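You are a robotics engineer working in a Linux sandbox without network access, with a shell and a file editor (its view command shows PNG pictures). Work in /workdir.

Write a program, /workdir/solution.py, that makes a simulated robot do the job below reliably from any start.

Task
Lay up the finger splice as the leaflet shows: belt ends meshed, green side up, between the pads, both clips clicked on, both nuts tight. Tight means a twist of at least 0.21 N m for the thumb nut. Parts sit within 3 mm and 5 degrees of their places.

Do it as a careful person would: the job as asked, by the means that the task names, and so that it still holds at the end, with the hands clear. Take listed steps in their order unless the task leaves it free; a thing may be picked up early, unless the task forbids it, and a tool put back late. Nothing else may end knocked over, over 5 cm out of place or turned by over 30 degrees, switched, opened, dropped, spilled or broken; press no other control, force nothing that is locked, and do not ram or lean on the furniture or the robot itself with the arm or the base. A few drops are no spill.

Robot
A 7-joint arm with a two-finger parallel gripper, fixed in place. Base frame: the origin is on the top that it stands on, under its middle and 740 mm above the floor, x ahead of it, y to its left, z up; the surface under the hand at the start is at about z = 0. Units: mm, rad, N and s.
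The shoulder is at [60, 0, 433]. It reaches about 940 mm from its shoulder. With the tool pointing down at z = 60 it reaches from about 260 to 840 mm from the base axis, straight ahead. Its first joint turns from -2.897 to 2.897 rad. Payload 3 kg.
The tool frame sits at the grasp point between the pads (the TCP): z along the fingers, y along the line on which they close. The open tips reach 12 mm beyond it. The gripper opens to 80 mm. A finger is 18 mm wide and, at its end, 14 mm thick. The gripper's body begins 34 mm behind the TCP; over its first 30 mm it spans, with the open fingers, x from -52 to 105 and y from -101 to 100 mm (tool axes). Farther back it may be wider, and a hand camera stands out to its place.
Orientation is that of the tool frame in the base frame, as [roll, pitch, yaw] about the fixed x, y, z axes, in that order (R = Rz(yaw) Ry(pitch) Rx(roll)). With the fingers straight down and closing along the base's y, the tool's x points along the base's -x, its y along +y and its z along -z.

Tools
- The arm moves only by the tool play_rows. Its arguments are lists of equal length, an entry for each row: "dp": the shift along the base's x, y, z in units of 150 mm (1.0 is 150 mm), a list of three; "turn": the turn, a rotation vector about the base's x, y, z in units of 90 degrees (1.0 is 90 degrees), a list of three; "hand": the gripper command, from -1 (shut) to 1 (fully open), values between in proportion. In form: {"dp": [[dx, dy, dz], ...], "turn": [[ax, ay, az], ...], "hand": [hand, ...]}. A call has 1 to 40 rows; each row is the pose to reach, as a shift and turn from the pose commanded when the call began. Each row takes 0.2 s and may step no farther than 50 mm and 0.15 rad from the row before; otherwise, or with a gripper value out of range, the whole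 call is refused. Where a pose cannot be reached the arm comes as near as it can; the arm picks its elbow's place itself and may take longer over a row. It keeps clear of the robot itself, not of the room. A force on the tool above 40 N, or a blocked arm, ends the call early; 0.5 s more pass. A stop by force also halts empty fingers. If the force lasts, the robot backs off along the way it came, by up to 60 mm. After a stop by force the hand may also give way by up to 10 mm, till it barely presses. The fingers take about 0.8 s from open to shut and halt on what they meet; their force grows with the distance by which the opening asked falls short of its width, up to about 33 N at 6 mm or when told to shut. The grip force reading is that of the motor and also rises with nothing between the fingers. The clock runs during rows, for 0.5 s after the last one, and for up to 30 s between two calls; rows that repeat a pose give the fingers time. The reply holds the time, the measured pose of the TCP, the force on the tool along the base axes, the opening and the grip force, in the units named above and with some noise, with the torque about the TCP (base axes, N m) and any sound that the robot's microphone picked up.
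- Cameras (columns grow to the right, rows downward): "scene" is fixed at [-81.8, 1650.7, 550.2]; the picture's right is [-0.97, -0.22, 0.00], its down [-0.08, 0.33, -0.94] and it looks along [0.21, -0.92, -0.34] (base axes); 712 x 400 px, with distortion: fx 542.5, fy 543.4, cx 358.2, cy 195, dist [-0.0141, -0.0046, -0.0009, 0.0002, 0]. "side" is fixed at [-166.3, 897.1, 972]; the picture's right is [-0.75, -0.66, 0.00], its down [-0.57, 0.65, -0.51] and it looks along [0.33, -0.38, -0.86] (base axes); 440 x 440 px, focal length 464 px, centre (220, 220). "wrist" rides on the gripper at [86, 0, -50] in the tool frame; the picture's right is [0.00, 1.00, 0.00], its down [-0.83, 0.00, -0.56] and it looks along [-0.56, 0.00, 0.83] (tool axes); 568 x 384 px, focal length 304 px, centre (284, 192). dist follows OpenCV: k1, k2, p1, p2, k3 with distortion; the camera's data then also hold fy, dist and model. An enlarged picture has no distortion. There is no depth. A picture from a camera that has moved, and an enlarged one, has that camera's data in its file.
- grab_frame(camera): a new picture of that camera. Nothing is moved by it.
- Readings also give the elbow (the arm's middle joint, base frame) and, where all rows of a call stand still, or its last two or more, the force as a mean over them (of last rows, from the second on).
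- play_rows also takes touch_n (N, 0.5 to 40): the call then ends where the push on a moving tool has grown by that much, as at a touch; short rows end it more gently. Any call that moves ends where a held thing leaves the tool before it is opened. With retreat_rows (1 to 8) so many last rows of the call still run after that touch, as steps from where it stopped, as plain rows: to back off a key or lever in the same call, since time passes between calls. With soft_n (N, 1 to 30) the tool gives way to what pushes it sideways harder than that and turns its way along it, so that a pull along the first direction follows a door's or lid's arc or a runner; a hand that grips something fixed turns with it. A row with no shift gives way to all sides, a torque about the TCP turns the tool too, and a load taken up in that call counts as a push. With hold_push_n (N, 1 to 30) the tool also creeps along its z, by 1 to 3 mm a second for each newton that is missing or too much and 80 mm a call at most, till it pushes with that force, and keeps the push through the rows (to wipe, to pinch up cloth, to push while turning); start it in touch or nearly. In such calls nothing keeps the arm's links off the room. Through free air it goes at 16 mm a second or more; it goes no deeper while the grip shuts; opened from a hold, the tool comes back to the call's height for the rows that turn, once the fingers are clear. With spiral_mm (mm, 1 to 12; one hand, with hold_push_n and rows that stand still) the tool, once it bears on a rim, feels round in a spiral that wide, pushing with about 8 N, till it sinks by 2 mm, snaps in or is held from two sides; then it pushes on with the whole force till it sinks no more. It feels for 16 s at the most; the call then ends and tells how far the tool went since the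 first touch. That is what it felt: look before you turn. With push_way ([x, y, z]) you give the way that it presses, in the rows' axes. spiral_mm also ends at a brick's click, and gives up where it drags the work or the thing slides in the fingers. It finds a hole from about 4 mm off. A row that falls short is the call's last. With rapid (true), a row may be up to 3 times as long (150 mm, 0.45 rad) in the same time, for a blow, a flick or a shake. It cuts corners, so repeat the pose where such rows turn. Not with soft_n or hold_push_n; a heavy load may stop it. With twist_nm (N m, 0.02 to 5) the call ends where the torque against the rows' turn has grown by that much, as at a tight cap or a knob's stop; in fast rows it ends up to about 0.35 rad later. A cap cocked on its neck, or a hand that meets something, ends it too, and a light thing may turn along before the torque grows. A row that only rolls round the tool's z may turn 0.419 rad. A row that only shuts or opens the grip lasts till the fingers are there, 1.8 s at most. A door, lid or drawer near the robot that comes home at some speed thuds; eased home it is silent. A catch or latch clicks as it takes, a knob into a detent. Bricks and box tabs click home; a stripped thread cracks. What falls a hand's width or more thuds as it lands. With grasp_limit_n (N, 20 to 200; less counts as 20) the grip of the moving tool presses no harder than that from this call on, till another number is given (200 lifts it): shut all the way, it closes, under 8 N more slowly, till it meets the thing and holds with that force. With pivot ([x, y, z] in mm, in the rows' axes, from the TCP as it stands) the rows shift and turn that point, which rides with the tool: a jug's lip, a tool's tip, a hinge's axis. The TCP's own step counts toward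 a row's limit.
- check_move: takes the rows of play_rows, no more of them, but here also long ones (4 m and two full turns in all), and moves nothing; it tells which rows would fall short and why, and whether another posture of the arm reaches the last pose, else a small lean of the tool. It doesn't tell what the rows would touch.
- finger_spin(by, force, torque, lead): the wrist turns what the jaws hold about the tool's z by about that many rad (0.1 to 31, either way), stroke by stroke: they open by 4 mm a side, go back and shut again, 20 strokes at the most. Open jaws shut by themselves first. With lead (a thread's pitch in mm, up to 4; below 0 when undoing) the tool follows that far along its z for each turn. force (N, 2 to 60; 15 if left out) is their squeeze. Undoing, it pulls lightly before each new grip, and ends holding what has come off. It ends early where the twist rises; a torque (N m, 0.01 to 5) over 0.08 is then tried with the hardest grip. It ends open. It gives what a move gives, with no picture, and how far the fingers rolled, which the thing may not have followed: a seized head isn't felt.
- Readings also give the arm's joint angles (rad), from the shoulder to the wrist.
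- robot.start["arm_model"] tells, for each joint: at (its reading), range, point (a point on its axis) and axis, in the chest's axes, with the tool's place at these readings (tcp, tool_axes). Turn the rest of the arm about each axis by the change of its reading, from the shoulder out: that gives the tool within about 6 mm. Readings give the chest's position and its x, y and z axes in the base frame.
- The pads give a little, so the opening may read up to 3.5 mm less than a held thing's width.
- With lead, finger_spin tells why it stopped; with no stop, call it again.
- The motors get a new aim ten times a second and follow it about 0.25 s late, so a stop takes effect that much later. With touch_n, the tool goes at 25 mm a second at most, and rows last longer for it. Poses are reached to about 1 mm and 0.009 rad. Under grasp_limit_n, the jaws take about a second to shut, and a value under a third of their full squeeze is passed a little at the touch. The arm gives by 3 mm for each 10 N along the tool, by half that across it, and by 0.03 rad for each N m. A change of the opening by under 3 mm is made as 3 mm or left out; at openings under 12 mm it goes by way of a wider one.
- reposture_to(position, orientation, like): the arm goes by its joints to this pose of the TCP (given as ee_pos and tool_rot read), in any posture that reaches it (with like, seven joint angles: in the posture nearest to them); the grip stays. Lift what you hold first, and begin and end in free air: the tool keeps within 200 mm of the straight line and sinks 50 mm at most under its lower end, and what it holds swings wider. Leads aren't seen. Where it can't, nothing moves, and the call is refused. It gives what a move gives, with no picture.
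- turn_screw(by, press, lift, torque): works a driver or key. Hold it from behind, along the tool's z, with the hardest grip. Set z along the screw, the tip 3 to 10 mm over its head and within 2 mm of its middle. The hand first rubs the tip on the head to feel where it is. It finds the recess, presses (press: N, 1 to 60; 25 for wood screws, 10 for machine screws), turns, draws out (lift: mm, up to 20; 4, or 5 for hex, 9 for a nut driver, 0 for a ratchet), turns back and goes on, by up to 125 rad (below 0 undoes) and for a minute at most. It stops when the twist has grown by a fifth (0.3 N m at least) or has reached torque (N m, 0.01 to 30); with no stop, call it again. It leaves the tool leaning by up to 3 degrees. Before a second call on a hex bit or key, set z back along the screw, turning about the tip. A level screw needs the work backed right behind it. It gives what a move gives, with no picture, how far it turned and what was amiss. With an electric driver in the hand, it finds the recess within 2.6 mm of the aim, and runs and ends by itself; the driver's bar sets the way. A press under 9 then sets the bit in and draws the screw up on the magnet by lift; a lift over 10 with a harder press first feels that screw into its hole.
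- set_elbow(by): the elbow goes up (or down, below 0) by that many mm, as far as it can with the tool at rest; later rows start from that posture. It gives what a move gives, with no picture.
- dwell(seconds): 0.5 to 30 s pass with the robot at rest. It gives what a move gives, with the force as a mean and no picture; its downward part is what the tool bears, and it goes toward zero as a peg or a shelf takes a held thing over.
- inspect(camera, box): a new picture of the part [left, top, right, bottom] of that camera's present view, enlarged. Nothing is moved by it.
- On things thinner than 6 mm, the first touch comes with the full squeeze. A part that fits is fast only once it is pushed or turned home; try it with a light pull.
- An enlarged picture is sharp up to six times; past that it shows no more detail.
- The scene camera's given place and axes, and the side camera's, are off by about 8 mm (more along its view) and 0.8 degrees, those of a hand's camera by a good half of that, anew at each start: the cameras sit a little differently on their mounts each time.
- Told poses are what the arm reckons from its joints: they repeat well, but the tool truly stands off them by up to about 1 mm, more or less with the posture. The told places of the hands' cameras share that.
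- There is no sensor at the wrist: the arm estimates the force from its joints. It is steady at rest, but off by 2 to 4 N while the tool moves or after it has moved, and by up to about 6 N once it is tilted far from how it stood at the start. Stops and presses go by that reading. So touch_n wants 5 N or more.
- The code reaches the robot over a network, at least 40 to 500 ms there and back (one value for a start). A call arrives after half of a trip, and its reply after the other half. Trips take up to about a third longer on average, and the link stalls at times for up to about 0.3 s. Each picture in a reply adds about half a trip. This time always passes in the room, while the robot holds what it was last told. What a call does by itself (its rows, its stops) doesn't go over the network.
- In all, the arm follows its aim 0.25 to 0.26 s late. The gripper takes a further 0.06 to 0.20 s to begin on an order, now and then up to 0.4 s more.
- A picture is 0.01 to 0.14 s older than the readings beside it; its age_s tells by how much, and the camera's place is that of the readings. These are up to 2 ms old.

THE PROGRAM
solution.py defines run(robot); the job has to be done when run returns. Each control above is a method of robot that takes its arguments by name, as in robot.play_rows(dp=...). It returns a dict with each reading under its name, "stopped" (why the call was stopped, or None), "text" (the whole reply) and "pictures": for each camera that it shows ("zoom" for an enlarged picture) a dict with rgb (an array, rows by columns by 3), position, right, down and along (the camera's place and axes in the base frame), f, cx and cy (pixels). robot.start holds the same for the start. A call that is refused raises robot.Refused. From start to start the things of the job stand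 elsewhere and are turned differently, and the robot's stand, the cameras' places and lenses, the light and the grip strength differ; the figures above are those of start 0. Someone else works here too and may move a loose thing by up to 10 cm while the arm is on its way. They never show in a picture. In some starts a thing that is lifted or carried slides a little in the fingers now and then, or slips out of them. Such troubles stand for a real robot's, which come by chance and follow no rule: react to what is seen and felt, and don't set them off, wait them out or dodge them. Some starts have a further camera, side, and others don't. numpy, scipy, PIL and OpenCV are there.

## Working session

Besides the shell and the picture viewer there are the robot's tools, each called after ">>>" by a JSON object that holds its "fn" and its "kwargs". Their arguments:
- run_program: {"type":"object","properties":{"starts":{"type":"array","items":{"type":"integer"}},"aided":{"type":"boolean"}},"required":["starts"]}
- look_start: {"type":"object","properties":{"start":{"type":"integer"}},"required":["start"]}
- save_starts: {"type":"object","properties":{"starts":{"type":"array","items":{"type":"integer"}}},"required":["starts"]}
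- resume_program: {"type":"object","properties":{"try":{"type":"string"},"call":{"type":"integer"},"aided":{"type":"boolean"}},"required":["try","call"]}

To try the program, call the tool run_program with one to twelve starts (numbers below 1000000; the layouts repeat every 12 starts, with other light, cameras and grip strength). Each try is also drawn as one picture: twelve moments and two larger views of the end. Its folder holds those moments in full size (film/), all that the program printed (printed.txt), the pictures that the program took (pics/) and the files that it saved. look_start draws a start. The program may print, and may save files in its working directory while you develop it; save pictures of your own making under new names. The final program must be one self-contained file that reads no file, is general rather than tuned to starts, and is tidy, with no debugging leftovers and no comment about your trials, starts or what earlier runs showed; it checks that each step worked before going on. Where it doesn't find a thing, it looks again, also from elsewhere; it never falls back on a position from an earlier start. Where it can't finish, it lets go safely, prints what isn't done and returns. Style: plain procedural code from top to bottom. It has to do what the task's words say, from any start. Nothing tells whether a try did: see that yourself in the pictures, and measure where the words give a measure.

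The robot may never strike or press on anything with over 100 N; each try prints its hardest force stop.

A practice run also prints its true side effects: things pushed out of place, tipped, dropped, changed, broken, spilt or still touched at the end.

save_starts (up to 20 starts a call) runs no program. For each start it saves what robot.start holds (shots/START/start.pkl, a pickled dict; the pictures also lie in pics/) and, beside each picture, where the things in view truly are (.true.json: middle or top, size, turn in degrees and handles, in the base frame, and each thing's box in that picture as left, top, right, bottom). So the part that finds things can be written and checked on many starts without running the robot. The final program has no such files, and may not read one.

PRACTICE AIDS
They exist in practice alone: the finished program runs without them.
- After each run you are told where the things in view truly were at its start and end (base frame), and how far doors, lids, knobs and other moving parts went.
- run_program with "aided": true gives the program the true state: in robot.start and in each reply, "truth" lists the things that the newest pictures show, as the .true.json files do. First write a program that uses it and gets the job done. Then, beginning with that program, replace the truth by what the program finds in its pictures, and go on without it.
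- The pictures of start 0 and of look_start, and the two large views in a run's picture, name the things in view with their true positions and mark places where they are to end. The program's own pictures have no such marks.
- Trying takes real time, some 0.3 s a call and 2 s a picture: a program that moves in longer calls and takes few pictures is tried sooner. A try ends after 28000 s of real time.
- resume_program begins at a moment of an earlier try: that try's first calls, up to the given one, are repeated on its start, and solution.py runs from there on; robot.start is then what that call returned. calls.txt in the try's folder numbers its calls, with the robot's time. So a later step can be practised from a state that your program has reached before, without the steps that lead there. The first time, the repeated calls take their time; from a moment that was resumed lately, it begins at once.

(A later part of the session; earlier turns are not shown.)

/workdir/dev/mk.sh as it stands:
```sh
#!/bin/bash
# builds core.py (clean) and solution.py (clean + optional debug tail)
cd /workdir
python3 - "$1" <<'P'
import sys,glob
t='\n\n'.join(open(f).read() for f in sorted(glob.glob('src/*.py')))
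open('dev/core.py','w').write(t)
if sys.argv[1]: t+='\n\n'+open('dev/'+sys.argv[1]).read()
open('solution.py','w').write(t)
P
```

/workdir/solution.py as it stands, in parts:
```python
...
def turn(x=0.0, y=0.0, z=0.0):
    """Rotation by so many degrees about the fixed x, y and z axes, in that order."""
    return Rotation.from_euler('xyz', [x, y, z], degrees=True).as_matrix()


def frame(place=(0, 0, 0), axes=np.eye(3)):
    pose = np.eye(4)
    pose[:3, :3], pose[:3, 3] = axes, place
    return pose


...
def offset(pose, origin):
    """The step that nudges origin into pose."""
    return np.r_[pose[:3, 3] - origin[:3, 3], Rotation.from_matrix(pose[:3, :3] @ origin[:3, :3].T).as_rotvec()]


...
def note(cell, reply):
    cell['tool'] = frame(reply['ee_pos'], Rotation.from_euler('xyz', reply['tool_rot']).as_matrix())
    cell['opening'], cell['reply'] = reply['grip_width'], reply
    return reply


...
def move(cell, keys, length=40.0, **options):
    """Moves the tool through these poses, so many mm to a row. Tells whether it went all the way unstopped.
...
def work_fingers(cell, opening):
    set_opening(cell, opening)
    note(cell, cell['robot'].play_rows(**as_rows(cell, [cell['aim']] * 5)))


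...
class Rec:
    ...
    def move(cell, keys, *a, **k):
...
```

```bash
cd /workdir; sed -n '/STEP 8/,$p' runs/040_start114/trace.txt | tail -9 | cut -c1-170; dev/mk.sh; cat >> solution.py <<'P'


def run(robot):
    cell = dict(robot=robot, hand=45 / 40 - 1, held=None)
    note(cell, robot.start); cell['aim'] = start = cell['tool']
    def nut():
        r = robot.grab_frame(camera='wrist')
        t = [t for t in r.get('truth', []) if 'nut' in t['name']]
        t.sort(key=lambda t: norm(np.array(t['centre'][:2]) - start[:2, 3]))
        return t[0] if t else None
    print(nut())
    for shut, levels in ((False, (0.08, 0.12, 0.16, 0.2, 0.25)), (True, (0.25, 0.3, 0.35, 0.4, 0.5, 0.6))):
        for level in levels:
            out = []
            for k in range(5):
                work_fingers(cell, 0 if shut else 45)
                move(cell, [start @ frame(axes=turn(z=a)) for a in range(3, 25, 3)], twist_nm=level)
                out.append(round(np.degrees(norm(offset(cell['tool'], start)[3:]))) if cell['reply']['stopped'] else None)
                work_fingers(cell, 45); move(cell, [start])
            t = nut()
            print('shut' if shut else 'open', level, out, t and (t['yaw'], t['centre']))
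P
```

```text
[275 698s] lower nut 6.9 [ 0.24  0.83  6.94  0.11 -0.14  0.06] 
[276 764s]   ! finger_spin fingers rolled: 19.548 / strokes: 7 [0.2, 0.0, -0.4]
[280 848s]   ! finger_spin fingers rolled: 19.042 / strokes: 8 / stopped: the twist at the wrist rose to the torque asked for [1.2, -0.3, -0.4]
[285 860s]   ! play_rows stopped in row 3: the torque grew by the amount asked; the commanded pose is now the measured one [-0.3, -3.1, 1.9]
[288 867s] resists_twist True 
[290 870s]   ! play_rows stopped in row 2: the torque grew by the amount asked; the commanded pose is now the measured one [0.3, 0.7, 1.0]
[293 876s] resists_twist True 
[297 881s] is_seated True 
[297 881s] fit_part =========== nut done (5.2s)
```

>>> {"fn": "resume_program", "kwargs": {"try": "040_start114", "call": 293, "aided": true}}

```text
start 114: the program ran to its end; ended at 1298 s after 232 calls; force stops 0; side effects: none; picture: runs/041_start114/film.png
truly, at the start (base frame, mm): fingered belt end middle [598.0, 355.0, 17.0], turned -154.0 degrees; silicone pad middle [191.0, 23.0, 5.0], turned -119.0 degrees; fingered belt end middle [630.0, 288.0, 17.0], turned -154.0 degrees; silicone pad middle [143.0, -133.0, 5.0], turned 68.0 degrees; pressure plate middle [464.0, -50.0, 6.0], turned 30.0 degrees; hold-down clip middle [576.0, 98.0, 14.0], turned -158.0 degrees; thumb nut middle [244.0, -213.0, 9.0], turned -133.0 degrees; hold-down clip middle [680.0, 125.0, 9.0], turned 108.0 degrees; thumb nut middle [98.0, -221.0, 9.0], turned 137.0 degrees; belt rest middle [622.0, 325.0, 7.0], turned -154.0 degrees
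truly, at the end (base frame, mm): fingered belt end middle [363.0, 38.0, 28.0], turned 45.0 degrees; silicone pad middle [411.0, 85.0, 21.0], turned 45.0 degrees; fingered belt end middle [457.0, 132.0, 28.0], turned -135.0 degrees; silicone pad middle [410.0, 85.0, 36.0], turned -135.0 degrees; pressure plate middle [411.0, 85.0, 47.0], turned 45.0 degrees; hold-down clip middle [496.0, 171.0, 46.0], turned -135.0 degrees; thumb nut middle [444.0, 51.0, 62.0], turned -113.0 degrees; hold-down clip middle [324.0, -1.0, 46.0], turned 45.0 degrees; thumb nut middle [376.0, 119.0, 62.0], turned 95.0 degrees; belt rest middle [622.0, 324.0, 7.0], turned -154.0 degrees; leaflet middle [612.0, -234.0, 133.0], turned -135.0 degrees
{'name': 'thumb nut', 'centre': [376.0, 119.0, 62.0], 'size': [30.0, 30.0, 18.0], 'yaw': 101.0, 'tilt': 0, 'foot_top_z': [53.0, 71.0]}
open 0.08 [6, 6, None, None, 1] (101.0, [376.0, 119.0, 62.0])
open 0.12 [None, None, None, None, None] (101.0, [376.0, 119.0, 62.0])
open 0.16 [None, None, 21, None, 8] (101.0, [376.0, 119.0, 62.0])
open 0.2 [None, None, None, None, None] (101.0, [376.0, 119.0, 62.0])
open 0.25 [None, None, None, None, None] (101.0, [376.0, 119.0, 62.0])
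shut 0.25 [1, None, 0, 1, 1] (100.0, [376.0, 119.0, 62.0])
shut 0.3 [1, None, 2, 1, 19] (99.0, [376.0, 119.0, 62.0])
shut 0.35 [3, None, 6, 2, 3] (98.0, [376.0, 119.0, 62.0])
shut 0.4 [3, None, 4, None, 6] (97.0, [376.0, 119.0, 62.0])
shut 0.5 [None, None, None, 5, None] (96.0, [376.0, 119.0, 62.0])
shut 0.6 [None, None, None, None, None] (95.0, [376.0, 119.0, 62.0])
```

```bash
cd /workdir; dev/mk.sh tail.py; grep -l crack runs/*/trace.txt; grep -oh "heard: [a-z, ]*" runs/04*/trace.txt runs/037*/trace.txt | sort | uniq -c; for s in 115 119; do echo == $s; grep -B3 -A4 "is_seated False" runs/040_start$s/trace.txt | cut -c1-190; done; grep -B3 -A4 "check_hold False" runs/040_start116/trace.txt | cut -c1-190
```

```text
     48 heard: snap 
      2 heard: thud 
== 115
[181 374s] lower clip 8.6 [-1.08 -0.18  8.62 -0.12  0.43  0.2 ] 
[182 377s]   ! play_rows the tool went since the first touch: [-1.2, -1.1, -7.0] / heard: snap / stopped in row 10: it sank and bears again, or is held from two sides; the commanded pose is 
[182 377s] press_clip True z 61.4 
[186 383s] is_seated False 
[190 389s] find_near clip near [231.51 327.77  45.43] -> [229.8 327.5  45.8][  0.   -0.  -89.8] in jig [-122.3    1.7   45.9][ -0.3  -0.1 179.9] off [1.85 0.63] (3.2s)
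[190 389s] fit_part =========== clip done (14.7s)
[190 389s] STEP 5 pad
[191 389s] choose_grasp pad polar [159.25  25.67  18.86   6.74  18.83 160.3 ] w 40 open 62 cost 11.7 final False 
== 119
[67 132s] check_hold True [6.  0.1 6.1][-179.9    0.1    0.2] sup 0.97 
[72 144s] check_hold True [6.2 0.1 6.1][-180.     0.     0.1] sup 0.96 
[73 148s] lower belt 0.2 [-0.1  -0.01  0.25  0.07  0.09  0.16] 
[77 154s] is_seated False 
[79 163s] tidy_arm done 
[84 174s] find_near belt near [ 383.99 -229.87   28.29] -> [ 380.7 -230.1   27.8][-0.   0.   0.2] in jig [-69.3  -0.3  28. ][0.1 0.1 0.1] off [3.37 0.67] (4.0s)
[85 174s] choose_grasp belt polar [389.87 -36.18  33.78  -0.01  -0.    36.39] w 40 open 62 cost 0.0 final True 
[87 182s] look_again True [ 381.  -230.1   28.2][-0.   0.   0.3] 
[66 132s] look_again True [660.1 546.3  16.7][   0.1   -0.1 -111.2] 
[69 139s] grip True opening 39.1 held [-6.5 -0.2 11.2][-180.    20.     0.1] 
[71 141s] check_hold True [-6.5  0.  11.3][-180.   20.   -0.] sup 0.91 
[76 152s] check_hold False [-6.5  0.  11.3][-180.   20.   -0.] sup 0.20 
[84 170s] set_down [364.4 442.4   7.1][  0.   0. -75.] 
[85 170s] choose_grasp belt polar [540.91  55.95  13.2    0.     0.    49.  ] w 40 open 62 cost 0.0 final True 
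[87 173s] look_again True [364.6 442.2   2.6][  0.    0.  -74.9] 
[90 180s] grip True opening 39.0 held [ 6.  -0.  10.2][179.9  -0.1   0.2] 
```

```bash
cd /workdir; wc -l src/*.py; cat dev/mk.sh; cat src/a_geometry.py
```

```text
  181 src/a_geometry.py
  420 src/b_vision.py
  212 src/c_arm.py
  109 src/d_survey.py
  183 src/e_plan.py
  419 src/f_job.py
 1524 total
#!/bin/bash
# builds core.py (clean) and solution.py (clean + optional debug tail)
cd /workdir
python3 - "$1" <<'P'
import sys,glob
t='\n\n'.join(open(f).read() for f in sorted(glob.glob('src/*.py')))
open('dev/core.py','w').write(t)
if sys.argv[1]: t+='\n\n'+open('dev/'+sys.argv[1]).read()
open('solution.py','w').write(t)
P
"""Lay up a finger splice in its jig: pad, two belt ends, two clips, pad, plate and two nuts.

Lengths are in mm and poses are 4 x 4 matrices. Every thing is modelled as a few convex solids,
which serve both to find it in the wrist camera's pictures and to keep the hand clear of it.
What is known about the work cell is kept in one dict, `cell`.
"""
import functools
import itertools

import cv2
import numpy as np
from numpy.linalg import inv, norm
from scipy.ndimage import map_coordinates
from scipy.optimize import least_squares
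from scipy.spatial import ConvexHull
from scipy.spatial.transform import Rotation


# ---------------------------------------------------------------- poses

def turn(x=0.0, y=0.0, z=0.0):
    """Rotation by so many degrees about the fixed x, y and z axes, in that order."""
    return Rotation.from_euler('xyz', [x, y, z], degrees=True).as_matrix()


def frame(place=(0, 0, 0), axes=np.eye(3)):
    pose = np.eye(4)
    pose[:3, :3], pose[:3, 3] = axes, place
    return pose


def carry(pose, points):
    return np.asarray(points, float) @ pose[:3, :3].T + pose[:3, 3]


def nudge(pose, step):
    """The pose shifted by step[:3] and turned about its own origin by the rotation vector step[3:]."""
    return frame(pose[:3, 3] + step[:3], Rotation.from_rotvec(step[3:]).as_matrix() @ pose[:3, :3])


def offset(pose, origin):
    """The step that nudges origin into pose."""
    return np.r_[pose[:3, 3] - origin[:3, 3], Rotation.from_matrix(pose[:3, :3] @ origin[:3, :3].T).as_rotvec()]


def apart(one, other):
    """How much two poses differ, with a degree counted about as a mm."""
    return norm(offset(one, other) * (1, 1, 1, 60, 60, 60))


def raised(pose, height):
    return frame((0, 0, height)) @ pose


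def bearing(vector):
    return np.degrees(np.arctan2(vector[1], vector[0]))


def wrap(degrees):
    return (degrees + 180) % 360 - 180


# ---------------------------------------------------------------- solids

def slab(x0, x1, y0, y1, z0, z1, chamfer=0.0):
    corners = np.array(list(itertools.product((x0, x1), (y0, y1), (z0, z1))), float)
    if not chamfer:
        return corners
    inward = np.sign(corners.mean(0) - corners) * chamfer
    return np.concatenate([corners + inward * keep for keep in 1 - np.eye(3)])


def lathe(x, y, profile, sides=16):
    angles = np.arange(sides) * 2 * np.pi / sides
    return np.array([(x + r * np.cos(a), y + r * np.sin(a), z) for r, z in profile for a in angles])


def extrude(axis, low, high, section):
    return np.array([np.insert(np.array(point, float), axis, end) for end in (low, high) for point in section])


def mirrored(solids, axis):
    return solids + [solid * np.where(np.arange(3) == axis, -1, 1) for solid in solids]


def face_planes(solid):
    planes = []
    for plane in ConvexHull(solid).equations:
        if not any(np.abs(plane - other).max() < 1e-4 for other in planes):
            planes.append(plane)
    return np.array(planes)


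def distance(faces, points):
    """A lower bound of each point's distance from the solids with these faces; negative inside."""
    return np.min([(points @ planes[:, :3].T + planes[:, 3]).max(1) for planes in faces], axis=0)


def shape(solids, step, holes=()):
    """A model: its solids, their faces, and points along the edges with the two faces that meet there.

    A hole is (x, y, z, radius, facing) and adds a circle on a level face.
    """
    faces = [face_planes(solid) for solid in solids]
    rows = []
    for solid, planes in zip(solids, faces):
        on = np.abs(solid @ planes[:, :3].T + planes[:, 3]) < 1e-4
        for i, j in zip(*np.nonzero(np.triu(on.T.astype(int) @ on, 1) >= 2)):
            first, last = solid[on[:, i] & on[:, j]][[0, -1]]
            length = norm(last - first)
            count = max(1, int(length / step))
            rows += [(first + (last - first) * (k + 0.5) / count, (last - first) / length, planes[i, :3], planes[j, :3])
                     for k in range(count)]
    rows = np.array(rows)
    point, _, one, other = rows.transpose(1, 0, 2)
    covered = np.minimum(distance(faces, point + 0.05 * (one - other)), distance(faces, point + 0.05 * (other - one)))
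    rows = rows[(covered > 0) | (distance(faces, point + 0.05 * (one + other)) < 0)]
    for x, y, z, radius, facing in holes:
        rim = [(np.cos(a), np.sin(a)) for a in np.arange(20) * np.pi / 10]
        rows = np.r_[rows, [((x + radius * c, y + radius * s, z), (-s, c, 0), (0, 0, facing), (0, 0, 0)) for c, s in rim]]
    corners = np.concatenate(solids)
    return dict(solids=solids, faces=faces, corners=corners, points=rows[:, 0], tangents=rows[:, 1],
                normals=rows[:, 2:], middle=(corners.min(0) + corners.max(0)) / 2,
                radius=norm(corners.max(0) - corners.min(0)) / 2)


# ---------------------------------------------------------------- the things of the job

def jig_solids():
    """The jig about the middle of its foot, with x along the belt."""
    wall = [(20.5, 16), (29.5, 16), (29.5, 37), (22.5, 37), (20.5, 34)]
    guide = [(20.5, 16), (32.5, 16), (32.5, 37), (22.5, 37), (20.5, 34)]
    end = mirrored([extrude(0, 106, 145, guide), lathe(122, 28, [(2.5, 37), (2.5, 43.2), (1.3, 45)], 8)], 1)
    end += [slab(145.5, 153, -32.5, 32.5, 16, 33, 1.2), slab(46, 145, -14, 14, 16, 26, 0.8),
            slab(28.5, 31.5, -20, 20, 16, 19)]
    side = [extrude(0, -28, 28, wall), lathe(0, 48, [(8, 16), (8, 39.5), (6.5, 41)]),
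            lathe(0, 48, [(4, 41), (4, 64.9), (3, 66.4)])]
    return [slab(-175, 175, -66, 66, 0, 16, 2)] + mirrored(end, 0) + mirrored(side, 1)


def belt_solids():
    """A belt end with its three and a half fingers towards +x."""
    pitch = 40 / 3.5
    fingers = [[(47, y - pitch / 2), (47, y + pitch / 2), (79, y + 0.45), (79, y - 0.45)]
               for y in 20 - pitch * np.array([0.5, 1.5, 2.5])]
    fingers.append([(47, -20), (47, pitch / 2 - 20), (79, -19.55), (79, -20)])
    return [slab(-79, 47, -20, 20, -2.5, 2.5)] + [extrude(2, -2.5, 2.5, outline) for outline in fingers]


@functools.lru_cache(None)
def hand_shape(opening):
    """The hand in the tool frame, with its fingers so far apart."""
    tip = slab(-9, 9, 0, 14, -5.5, 12)
    shank = np.r_[extrude(0, -9, 9, [(6, -5.5), (15, -5.5)]), extrude(0, -11, 11, [(14, -35), (33, -35)])]
    fingers = mirrored([solid + (0, opening / 2, 0) for solid in (tip, shank)], 1)
    body = extrude(1, -101, 101, [(-20, -34), (20, -34), (32, -75), (32, -100), (-32, -100), (-32, -75)])
    camera = extrude(1, -23, 23, [(96, -43), (106, -63), (89, -79), (30, -95), (30, -80), (76, -56)])
    wrist = [lathe(0, 0, [(46, -100), (46, -200)], 8), slab(-30, 30, -88, 0, -140, -105),
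             lathe(0, 0, [(55, -150), (85, -175), (85, -250), (50, -265)], 8)]
    return shape(fingers + [body, camera, slab(-52, -30, -16, 16, -85, -47)] + wrist, 7)


JIG = shape(jig_solids(), 3)
JIG_FOOT = shape(jig_solids()[:1], 5)
LEAFLET = shape([extrude(0, -210, 210, [(92, 0), (-64, 265), (-96, 0)])], 10)
STAND = shape([slab(-190, 147, -130, 215, 68, 103), lathe(40, 0, [(100, 100), (90, 500)], 8)], 15)
SHAPES = {
    'pad': shape([slab(-28, 28, -20, 20, -5, 5, 1.5)], 1.5),
    'belt': shape(belt_solids(), 2),
    'upturned belt': shape(belt_solids(), 2),
    'clip': shape([slab(-8.6, 8.6, -18, 18, -14.5, -8.2, 1.1), slab(-8.8, 8.8, -35.7, 35.7, -8.2, 0.4),
                   slab(-9, 9, -17, 17, 0.4, 14.5, 2.2)], 1.5,
                  [(0, y, z, 3, up) for y in (-28, 28) for z, up in ((-8.2, -1), (0.4, 1))]),
    'plate': shape([slab(-24.8, 24.8, -61.8, 61.8, -5.85, 5.85)], 2,
                   [(0, y, 5.85 * up, 4.75, up) for y in (-48, 48) for up in (-1, 1)]),
    'nut': shape([lathe(0, 0, [(14.6, -4), (14.6, 8.9)], 24), lathe(0, 0, [(9.6, -9), (9.6, -4)], 24)], 2,
                 [(0, 0, 8.9 * up, 4.35, up) for up in (-1, 1)]),
}
# The soft pad as it looks in a grip across its length, and across its width.
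SQUEEZED_PAD = {56: shape([slab(-26.8, 26.8, -20.2, 20.2, -5, 5, 1.5)], 1.5),
                40: shape([slab(-28.2, 28.2, -18.8, 18.8, -5, 5, 1.5)], 1.5)}
```

```bash
cd /workdir; cat src/b_vision.py
```

```text
# ---------------------------------------------------------------- pictures

def make_view(cell, picture):
    """A wrist picture with all that is needed to measure in it."""
    rgb = picture['rgb'].astype(np.float32)
    light = cv2.GaussianBlur((rgb / 255) ** 2.2, (0, 0), 0.8)
    return dict(rgb=rgb, light=light, soft=255 * light ** 0.23, f=picture['f'],
                centre=np.array([picture['cx'], picture['cy']], float), tool=cell['tool'],
                pose=cell['tool'] @ cell['mount'], opening=round(cell['opening']))


def project(view, points):
    local = carry(inv(view['pose']), points)
    return view['centre'] + view['f'] * local[..., :2] / np.maximum(local[..., 2:], 1.0)


def on_level(view, pixel, height):
    """Where the ray through a pixel meets the level of that height."""
    ray = view['pose'][:3, :3] @ np.r_[(pixel - view['centre']) / view['f'], 1]
    return view['pose'][:3, 3] + ray * (height - view['pose'][2, 3]) / min(ray[2], -1e-3)


def in_picture(view, pixels, border=3):
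    return ((pixels > border) & (pixels < np.array(view['rgb'].shape[1::-1]) - border)).all(-1)


def sample(image, pixels):
    pixels = (pixels - 0.5).astype(np.float32)
    return cv2.remap(image, pixels[..., 0], pixels[..., 1], cv2.INTER_LINEAR, borderMode=cv2.BORDER_REPLICATE)


def silhouette(view, solids, pose):
    """The pixels that these solids cover; what of them lies behind the camera is cut off."""
    mask = np.zeros(view['rgb'].shape[:2], np.uint8)
    for solid in solids:
        corners = carry(pose, solid)
        depth = (corners - view['pose'][:3, 3]) @ view['pose'][:3, 2] - 15
        front, behind = np.nonzero(depth > 0)[0], np.nonzero(depth <= 0)[0]
        cuts = [(corners[i] * depth[j] - corners[j] * depth[i]) / (depth[j] - depth[i]) for i in front for j in behind]
        if len(front):
            pixels = project(view, np.vstack([corners[front]] + cuts)) - 0.5
            cv2.fillConvexPoly(mask, cv2.convexHull(np.int32(pixels * 16)), 1, shift=4)
    return mask


def hidden(faces, points, eye, grow):
    """Which points these solids, grown by so much, hide from the eye."""
    result = np.zeros(len(points), bool)
    for planes in faces:
        rate = (eye - points) @ planes[:, :3].T
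        share = (grow - points @ planes[:, :3].T - planes[:, 3]) / np.where(np.abs(rate) < 1e-9, 1e-9, rate)
        result |= np.where(rate < 0, share, 0).max(1).clip(0) < np.where(rate >= 0, share, 1).min(1)
    return result


# ---------------------------------------------------------------- fitting a model to the edges in pictures

def visible_edges(model, pose, view, others):
    """The model's outline and sharp edges in this view, as points and tangents in the base frame."""
    eye = view['pose'][:3, 3]
    local_eye = carry(inv(pose), eye)
    facing = np.einsum('nkj,nj->nk', model['normals'], local_eye - model['points']) > 0
    sharp = (model['normals'][:, 0] * model['normals'][:, 1]).sum(1) < 0.6
    points = carry(pose, model['points'])
    keep = np.nonzero(((facing[:, 0] != facing[:, 1]) | (facing[:, 0] & sharp)) & in_picture(view, project(view, points)))[0]
    keep = keep[~hidden(model['faces'], model['points'][keep], local_eye, -0.05)]
    blockers = [(hand_shape(view['opening'])['faces'][:4], view['tool'], 2.5)]
    for faces, place, grow in blockers + [(other['faces'], place, -0.3) for other, place in others]:
        keep = keep[~hidden(faces, carry(inv(place), points[keep]), carry(inv(place), eye), grow)]
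    return points[keep], model['tangents'][keep] @ pose[:3, :3].T


def edge_pixels(view, points, tangents):
    """Edge points in the picture, with the directions along and across the edge."""
    pixels = project(view, points)
    along = project(view, points + tangents) - pixels
    along /= np.maximum(norm(along, axis=1, keepdims=True), 1e-9)
    return pixels, along, along[:, ::-1] * (-1, 1)


def scan(model, pose, view, span, others=()):
    """The pose shifted, by up to so many mm each way, to where its edges best lie on the picture's."""
    points, tangents = visible_edges(model, pose, view, others)
    if len(points) < 12:
        return pose
    points, tangents = points[::1 + len(points) // 500], tangents[::1 + len(points) // 500]
    across = edge_pixels(view, points, tangents)[2]
    sideways = np.linspace(-span, span, 25)
    shifts = np.array(list(itertools.product(sideways, sideways, sideways[::4]))) @ view['pose'][:3, :3].T
    slopes = np.dstack(np.gradient(cv2.GaussianBlur(view['soft'].mean(2), (0, 0), 0.7))[::-1])
    merit = np.sqrt(np.abs((sample(slopes, project(view, points + shifts[:, None])) * across).sum(2))).mean(1)
    return frame(shifts[merit.argmax()]) @ pose


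def match_edges(view, points, tangents, reach):
    """Looks across each edge point, so many pixels far, for the edge in the picture.

    Gives the directions across, how far off the edge was found, and its strength.
    """
    pixels, along, across = edge_pixels(view, points, tangents)
    steps = np.arange(-reach - 1, reach + 1.01, 0.5)
    line = pixels[:, None] + across[:, None] * steps[:, None]
    light = sum(sample(view['light'], line + along[:, None] * side) for side in (-1.5, 0, 1.5)) / 3
    contrast, slope = (norm(profile[:, 2:] - profile[:, :-2], axis=2) for profile in (255 * light ** 0.23, light))
    here = contrast[:, 1:-1]
    peaks = (here >= contrast[:, :-2]) & (here > contrast[:, 2:])
    merit = peaks * np.sqrt(here) * np.exp(-1.4 * (steps[2:-2] / reach) ** 2)
    rows, best = np.arange(len(points)), merit.argmax(1)
    found, strength = merit[rows, best] > 0, here[rows, best]
    # The lens blurs the light itself, so an edge lies where that is steepest rather than the tone.
    near = np.clip(best[:, None] + np.arange(-1, 4), 1, slope.shape[1] - 2)
    best = near[rows, slope[rows[:, None], near].argmax(1)]
    before, here, after = (slope[rows, best + k] for k in (-1, 0, 1))
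    fine = np.clip(0.25 * (before - after) / np.minimum(before - 2 * here + after, -1e-9), -0.3, 0.3)
    return across, found * (steps[1:-1][best] + fine), found * strength


def fit(model, pose, views, slack, reaches, others=(), axes=np.eye(3)):
    """Fits the pose to the pictures; slack says how far it may be off, in mm and rad along the given axes.

    Gives the pose and the share of the visible edge points that the pictures bear out.
    """
    scaled = np.kron(np.eye(2), axes) / np.array(slack, float)
    guess, weight, support = pose, scaled @ scaled.T, 0.0
    for reach in reaches:
        rows = []
        for view in views:
            points, tangents = visible_edges(model, pose, view, others)
            if len(points):
                across, miss, strength = match_edges(view, points, tangents, reach)
                local = carry(inv(view['pose']), points)
                pull = np.c_[across, -(across * local[:, :2]).sum(1) / local[:, 2]] * view['f'] / local[:, 2:]
                pull = pull @ view['pose'][:3, :3].T
                rows.append(np.c_[pull, np.cross(points - pose[:3, 3], pull), miss, strength])
        if sum(map(len, rows)) < 12:
            return pose, 0.0
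        rows = np.concatenate(rows)
        effect, miss, strength = rows[:, :6], rows[:, 6], rows[:, 7]
        step = np.zeros(6)
        for _ in range(5):
            trust = np.clip((strength - 1.5) / 10, 0, 1) / (1 + ((miss - effect @ step) / (0.3 * reach)) ** 2) / reach
            step = np.linalg.solve(effect.T @ (effect * trust[:, None]) + weight,
                                   effect.T @ (miss * trust) - weight @ offset(pose, guess))
        pose = nudge(pose, step)
        support = np.mean((np.abs(miss - effect @ step) < 0.9) & (strength > 3))
    return pose, support


# ---------------------------------------------------------------- finding the jig and the leaflet

def bench_colour(views):
    pixels = np.concatenate([view['rgb'][:280].reshape(-1, 3) for view in views])
    return np.median(pixels[pixels.sum(1) > np.percentile(pixels.sum(1), 85)], axis=0)


def find_jig(views):
    """The dark foot with its two bright beds, matched in each view as if seen from straight above."""
    x, y = np.meshgrid(np.arange(-300, 1000, 4.0), np.arange(-900, 900, 4.0))
    grid = np.stack([x, y, np.full_like(x, 18)], -1)
    patch = np.stack(np.meshgrid(np.arange(-200, 201, 4.0), np.arange(-200, 201, 4.0)), -1)
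    best, best_support = None, 0.45
    for view in views:
        pixels = project(view, grid)
        plan = np.where(in_picture(view, pixels), sample(view['soft'].mean(2), pixels), np.float32(170))
        guesses = []
        for yaw in range(0, 180, 4):
            u, v = np.abs(patch @ turn(z=yaw)[:2, :2]).transpose(2, 0, 1)
            foot, beds = (u < 175) & (v < 66), (u > 46) & (u < 145) & (v < 14)
            dark, bright = foot & ~beds, (u < 190) & (v < 85) & ~foot | beds
            merit = cv2.matchTemplate(plan, np.float32(bright / bright.sum() - dark / dark.sum()), cv2.TM_CCORR)
            row, column = np.unravel_index(merit.argmax(), merit.shape)
            guesses.append((merit.max(), x[row, column] + 200, y[row, column] + 200, yaw))
        _, x0, y0, yaw = max(guesses)
        pose = frame((x0, y0, 0), turn(z=bearing((x0, y0)) + wrap(2 * (yaw - bearing((x0, y0)))) / 2))
        slack = (20, 20, 10, 0.01, 0.01, 0.1)
        pose, _ = fit(JIG_FOOT, pose, [view], slack, (6, 4, 3))
        pose, support = fit(JIG, pose, [view], slack, (2, 2))
        support *= in_picture(view, project(view, carry(pose, JIG_FOOT['points']))).mean()
        if support > best_support:
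            best, best_support = pose, support
    return best


def find_leaflet(cell, views):
    """The cream, printed panel that stands beside the jig and faces it."""
    u, v = np.meshgrid(np.linspace(-200, 200, 15), np.linspace(0.03, 0.97, 11))
    face = np.stack([u, 92 - 156 * v, 265 * v], -1).reshape(-1, 3)
    poses = [cell['jig'] @ frame(axes=turn(z=side)) @ frame((along, -away, 0), turn(z=skew))
             for side in (0, 180) for along in range(-300, 301, 20) for away in range(200, 421, 15) for skew in (-12, -6, 0, 6, 12)]
    points = np.array([carry(pose, face) for pose in poses])
    merit = 0
    for view in views:
        colour = cv2.blur(view['rgb'], (5, 5)) / cell['white'] + 0.01
        warmth = np.log(colour[..., 0] / colour[..., 2])
        printed = cv2.blur(np.float32(cv2.morphologyEx(view['soft'].mean(2), cv2.MORPH_BLACKHAT, np.ones((5, 5))) > 12), (15, 15))
        panel = 0.5 * ((warmth > 0.02) & (warmth < 0.2)) + 0.7 * (printed > 0.03) - 0.45
        pixels = project(view, points)
        merit = merit + (sample(np.float32(panel), pixels) * in_picture(view, pixels)).sum(1)
    if merit.max() < 15:
        return None
    return fit(LEAFLET, poses[merit.argmax()], views, (20, 20, 0.2, 0.001, 0.001, 0.1), (10, 6, 4, 3))[0]


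# ---------------------------------------------------------------- finding the loose parts

# The range of hue and the range of saturation in which each kind of part shows.
COLOURS = {'pad': (-12, 22, 0.42, 1), 'belt': (125, 160, 0.3, 1), 'upturned belt': (25, 60, 0.1, 0.35),
           'clip': (42, 62, 0.42, 1), 'nut': (35, 45, 0.42, 1)}

# The ways a part may lie: its turn about x and y, the height of its middle, and the yaws that look different.
LIES = {
    'pad': [(0, 0, 5, 180), (90, 0, 20, 180)],
    'belt': [(0, 0, 16.5, 360), (0, 0, 2.5, 360)],
    'upturned belt': [(180, 0, 2.5, 360)],
    'clip': [(0, 0, 14.5, 180), (0, 90, 9, 360), (0, 180, 14.5, 180)],
    'nut': [(0, 0, 9, 1), (0, 180, 9, 1), (0, 90, 15, 360)],
}


def underside(kind, pose):
    return carry(pose, SHAPES[kind]['corners'])[:, 2].min()


def levelled(kind, pose):
    """The pose of a part if it settled on its nearest side, as low as it reaches now."""
    upright = 2 if 'belt' in kind else np.abs(pose[2, :3]).argmax()
    settle = Rotation.align_vectors([(0, 0, 1)], [pose[:3, upright] * np.copysign(1, pose[2, upright])])[0]
    level = nudge(pose, np.r_[0, 0, 0, settle.as_rotvec()])
    return raised(level, underside(kind, pose) - underside(kind, level))


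def fit_anyhow(kind, pose, views, others):
    """Fits a part that may lie tilted. A slight tilt hardly shows, so it counts as level where that fits as well."""
    pose, support = fit(SHAPES[kind], pose, views, (8, 8, 8, 0.2, 0.2, 0.2), (8, 6, 4, 3, 2, 2), others)
    level, level_support = fit(SHAPES[kind], levelled(kind, pose), views, (3, 3, 3, 0.001, 0.001, 0.05), (3, 2, 2), others)
    tilt = norm(offset(level, pose)[3:5])
    return (level, level_support) if level_support > support - 0.05 + 0.3 * tilt else (pose, support)


def colour_mask(cell, view, kind):
    hue, saturation, value = cv2.split(cv2.cvtColor(np.float32(view['rgb'] / cell['white']), cv2.COLOR_RGB2HSV))
    first, last, palest, richest = COLOURS[kind]
    return ((hue - first) % 360 < last - first) & (saturation > palest) & (saturation <= richest) & (value > 0.38)


def open_pixels(cell, view, kind):
    """Where a loose part could show: not behind the fingers, the stand or the leaflet, nor on a laid part of like colour."""
    alike = [SHAPES[other] for other in (('clip', 'nut') if kind in ('clip', 'nut') else (kind,))]
    covered = np.zeros(view['rgb'].shape[:2], np.uint8)
    for model, pose in cell['laid']:
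        covered[silhouette(view, model['solids'], pose) > 0] = any(model is other for other in alike)
    covered |= silhouette(view, hand_shape(view['opening'])['solids'][:4], view['tool'])
    for model, pose in cell['tall']:
        covered |= silhouette(view, model['solids'], pose)
    return cv2.dilate(covered, np.ones((5, 5))) == 0


def likeness(cell, view, kind, pose, free):
    """How well the picture's colours agree with the part's silhouette, and how much of the part is in sight."""
    model = SHAPES[kind]
    pixels = project(view, carry(pose, model['points']))
    in_sight = (in_picture(view, pixels) & (sample(np.float32(free), pixels[None])[0] > 0.5)).mean()
    outline = (silhouette(view, model['solids'], pose) > 0) & free
    around = (cv2.dilate(np.uint8(outline), np.ones((13, 13))) > 0) & free & ~outline
    colour = view['rgb'] / cell['white']
    floor = (colour.max(2) < 0.42) & (silhouette(view, JIG['solids'], cell['jig']) == 0)
    farther = (cv2.dilate(np.uint8(outline), np.ones((25, 25))) > 0) & free & ~outline & ~around
    if outline.sum() < 20 or (floor & farther).sum() > 0.4 * farther.sum():
        return 0.0, in_sight
    if kind == 'plate':
        steel = colour[outline]
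        return np.mean((np.ptp(steel, axis=1) < 0.12) & (steel[:, 2] > np.maximum(0.33, steel[:, 0] - 0.02))), in_sight
    coloured = colour_mask(cell, view, kind)
    return (outline & coloured).sum() / (outline.sum() + (around & coloured).sum()), in_sight


def patches(view, kind, colour):
    """The patches of colour that are about as large as this kind of part, as (middle, mask); the largest first."""
    _, labels, stats, centres = cv2.connectedComponentsWithStats(cv2.morphologyEx(np.uint8(colour), cv2.MORPH_CLOSE, np.ones((3, 3))))
    result = []
    for label in 1 + np.argsort(-stats[1:, cv2.CC_STAT_AREA]):
        point = on_level(view, centres[label] + 0.5, 10)
        share = stats[label, cv2.CC_STAT_AREA] * (norm(point - view['pose'][:3, 3]) / view['f'] / SHAPES[kind]['radius']) ** 2
        if 0.25 < share < 6 and norm(point[:2]) < 1050:
            result.append((centres[label] + 0.5, np.uint8(labels == label)))
    return result


def blob_guesses(view, kind, evidence, pixel):
    """For each way to lie, the poses whose silhouettes best explain the colour around this pixel.

    They are matched in a small picture as the camera would take it looking straight down.
    """
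    model, eye, middle = SHAPES[kind], view['pose'][:3, 3], on_level(view, pixel, 10)
    zoom = 36 / model['radius']
    small = dict(rgb=np.zeros((100, 100)), f=zoom * (eye[2] - 10), pose=frame(eye, turn(x=180)), centre=0)
    small['centre'] = 50 - project(small, middle)
    x, y = np.meshgrid((np.arange(160) - 79.5) / zoom, (79.5 - np.arange(160)) / zoom)
    grid = project(view, middle + np.stack([x, y, 0 * x], -1))
    patch = sample(evidence, grid) * in_picture(view, grid, 0)
    guesses = []
    for roll, pitch, height, span in LIES[kind]:
        trials = []
        for yaw in range(0, span, 4 if 'belt' in kind else 10):
            pose = frame(on_level(view, pixel, height), turn(roll, pitch, yaw))
            merit = cv2.matchTemplate(patch, np.float32(silhouette(small, model['solids'], pose)), cv2.TM_CCORR)
            row, column = np.unravel_index(merit.argmax(), merit.shape)
            trials.append((merit.max(), yaw, frame(np.array([column - 30, 30 - row, 0]) * (eye[2] - height) / small['f']) @ pose))
        first = max(trials)
        guesses += [first] + sorted(trial for trial in trials if abs(wrap(trial[1] - first[1])) > 135)[-1:]
    best = max(guess[0] for guess in guesses)
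    return [pose for merit, _, pose in guesses if merit > 0.8 * best]


def tumbled_guesses(cell, views, kind):
    """Poses, tilted any way and at any height, that fit the largest patch of the part's colour in each view."""
    points = SHAPES[kind]['points'][::1 + len(SHAPES[kind]['points']) // 200]
    clues = []
    for view in views:
        colour = colour_mask(cell, view, kind)
        for _, patch in patches(view, kind, colour & open_pixels(cell, view, kind))[:1]:
            outline = cv2.findContours(patch, cv2.RETR_EXTERNAL, cv2.CHAIN_APPROX_NONE)[0][0][:, 0] + 0.5
            clues.append((view, outline[::1 + len(outline) // 60], cv2.distanceTransform(np.uint8(~colour), cv2.DIST_L2, 5)))
    if len(clues) < 2:
        return []

    def misfit(step, start):
        errors = []
        for view, outline, outside in clues:
            pixels = project(view, carry(nudge(start, step), points))
            errors += [map_coordinates(outside, pixels.T[::-1] - 0.5, output=float, order=1, mode='nearest'),
                       norm(outline[:, None] - pixels, axis=2).min(1)]
        return np.concatenate(errors)

    middles = np.array([[on_level(view, outline.mean(0), level) for view, outline, _ in clues] for level in range(5, 90, 5)])
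    middle = middles[np.ptp(middles, axis=1).sum(1).argmin()].mean(0)
    starts = [frame(middle, turn(roll, pitch, yaw)) for roll, pitch, _, span in LIES[kind] for yaw in range(0, span, 45)]
    fits = [(least_squares(misfit, np.zeros(6), args=(start,), x_scale=(1, 1, 1, 0.03, 0.03, 0.03), loss='soft_l1', max_nfev=40), start)
            for start in starts]
    return [nudge(start, result.x) for result, start in sorted(fits, key=lambda pair: pair[0].cost)[:5]]


def plate_guesses(view, free, levels):
    """Poses of the plate from pairs of dark holes that, at these heights, lie as far apart as its own."""
    grey = view['soft'].mean(2)
    width = int(24 * view['f'] / view['pose'][2, 3]) | 1
    darkness = grey / cv2.morphologyEx(grey + 1, cv2.MORPH_CLOSE, np.ones((width, width)))
    holes = []
    for limit in (0.72, 0.85):
        _, _, stats, centres = cv2.connectedComponentsWithStats(np.uint8((darkness < limit) & free))
        for (area, pixel), level in itertools.product(zip(stats[1:, cv2.CC_STAT_AREA], centres[1:] + 0.5), levels):
            point = on_level(view, pixel, level)
            size = area * (norm(point - view['pose'][:3, 3]) / view['f']) ** 2
            holes += [point] if 20 < size < 220 and all(norm(point - hole) > 3 for hole in holes) else []
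    return [frame((a + b) / 2, turn(x=np.degrees(np.arcsin((b - a)[2] / norm(a - b))), z=bearing(a - b) + 90)) @ frame((0, 0, -6))
            for a, b in itertools.combinations(holes, 2) if abs(norm(a - b) - 96) < 8]


def is_possible(cell, kind, pose):
    """Whether a part could rest so: not sunk into the bench or the jig, and not in mid air."""
    part, height = (SHAPES[kind], pose), underside(kind, pose)
    borne = height < 20 or any(gap(part, thing) < 6 for thing in fixtures(cell))
    return borne and height > -3 and gap(part, (JIG_FOOT, cell['jig'])) > -3.5


def spot_parts(cell, view, kind, expected=()):
    """The parts of one kind that a view shows lying on the bench, as (quality, pose), the best first."""
    free = open_pixels(cell, view, kind)
    if kind == 'plate':
        guesses = [pose for pose in plate_guesses(view, free, [12]) if gap((SHAPES[kind], pose), (JIG_FOOT, cell['jig'])) > -5]
    else:
        colour = colour_mask(cell, view, kind) & free
        guesses = [pose for middle, patch in patches(view, kind, colour)
                   for pose in blob_guesses(view, kind, np.float32(patch) + colour - free, middle)]
    found = []
    for pose in guesses + list(expected):
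        pixels = view['f'] / norm(pose[:3, 3] - view['pose'][:3, 3])
        reaches = [max(2, round(pixels * reach)) for reach in (5, 3, 2, 1)]
        pose, support = fit(SHAPES[kind], pose, [view], (20, 20, 0.3, 0.004, 0.004, 0.3), reaches, fixtures(cell))
        agreement, in_sight = likeness(cell, view, kind, pose, free)
        if agreement > 0.6 and in_sight > 0.4 and (kind != 'plate' or support > 0.68):
            usual = pose[2, 2] > 0.9 and (kind != 'belt' or pose[2, 3] > 10)
            found.append((agreement + 0.5 * support + 0.2 * in_sight + 0.05 * usual, pose))
    return distinct(kind, found)


def spot_anyhow(cell, views, kind, guesses):
    """The pose of one more part of this kind than is known, however it lies and on the jig too; or None."""
    scene = dict(cell, laid=cell['laid'] + [(SHAPES[part['kind']], part['pose']) for part in cell['loose']])
    frees = [open_pixels(scene, view, kind) for view in views]
    guesses = guesses + [pose for view in views for _, pose in spot_parts(scene, view, kind)]
    if kind == 'plate':
        guesses += [pose for view, free in zip(views, frees) for pose in plate_guesses(view, free, range(12, 90, 12))]
        guesses.sort(key=lambda pose: -fit(SHAPES[kind], pose, views, (8, 8, 8, 0.2, 0.2, 0.2), (8, 5, 3))[1])
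        guesses = [pose @ frame(axes=turn(y=roll)) for pose in guesses[:8] for roll in (0, -20, 20)]
    else:
        guesses += tumbled_guesses(scene, views, kind)
    best, best_quality = None, 1.05
    for pose in guesses:
        pose, support = fit_anyhow(kind, pose, views, fixtures(scene))
        agreement, in_sight = np.mean([likeness(scene, view, kind, pose, free) for view, free in zip(views, frees)], axis=0)
        borne_out = support > (0.62 if kind == 'plate' else 0.45) and in_sight > 0.3
        if support + agreement > best_quality and borne_out and is_possible(cell, kind, pose):
            best, best_quality = pose, support + agreement
    return best


def distinct(kind, found):
    """Of sightings (quality, pose) at one place only the best, and the best of all first."""
    result = []
    for quality, pose in sorted(found, key=lambda sighting: -sighting[0]):
        level = [carry(inv(other), [np.r_[pose[:2, 3], other[2, 3]]]) for _, other in result]
        if all(distance(SHAPES[kind]['faces'], point)[0] > 8 for point in level):
            result.append((quality, pose))
    return result


def fixtures(cell):
    """All that stays where it is, as (model, pose)."""
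    return [(JIG, cell['jig'])] + cell['tall'] + cell['laid']
```

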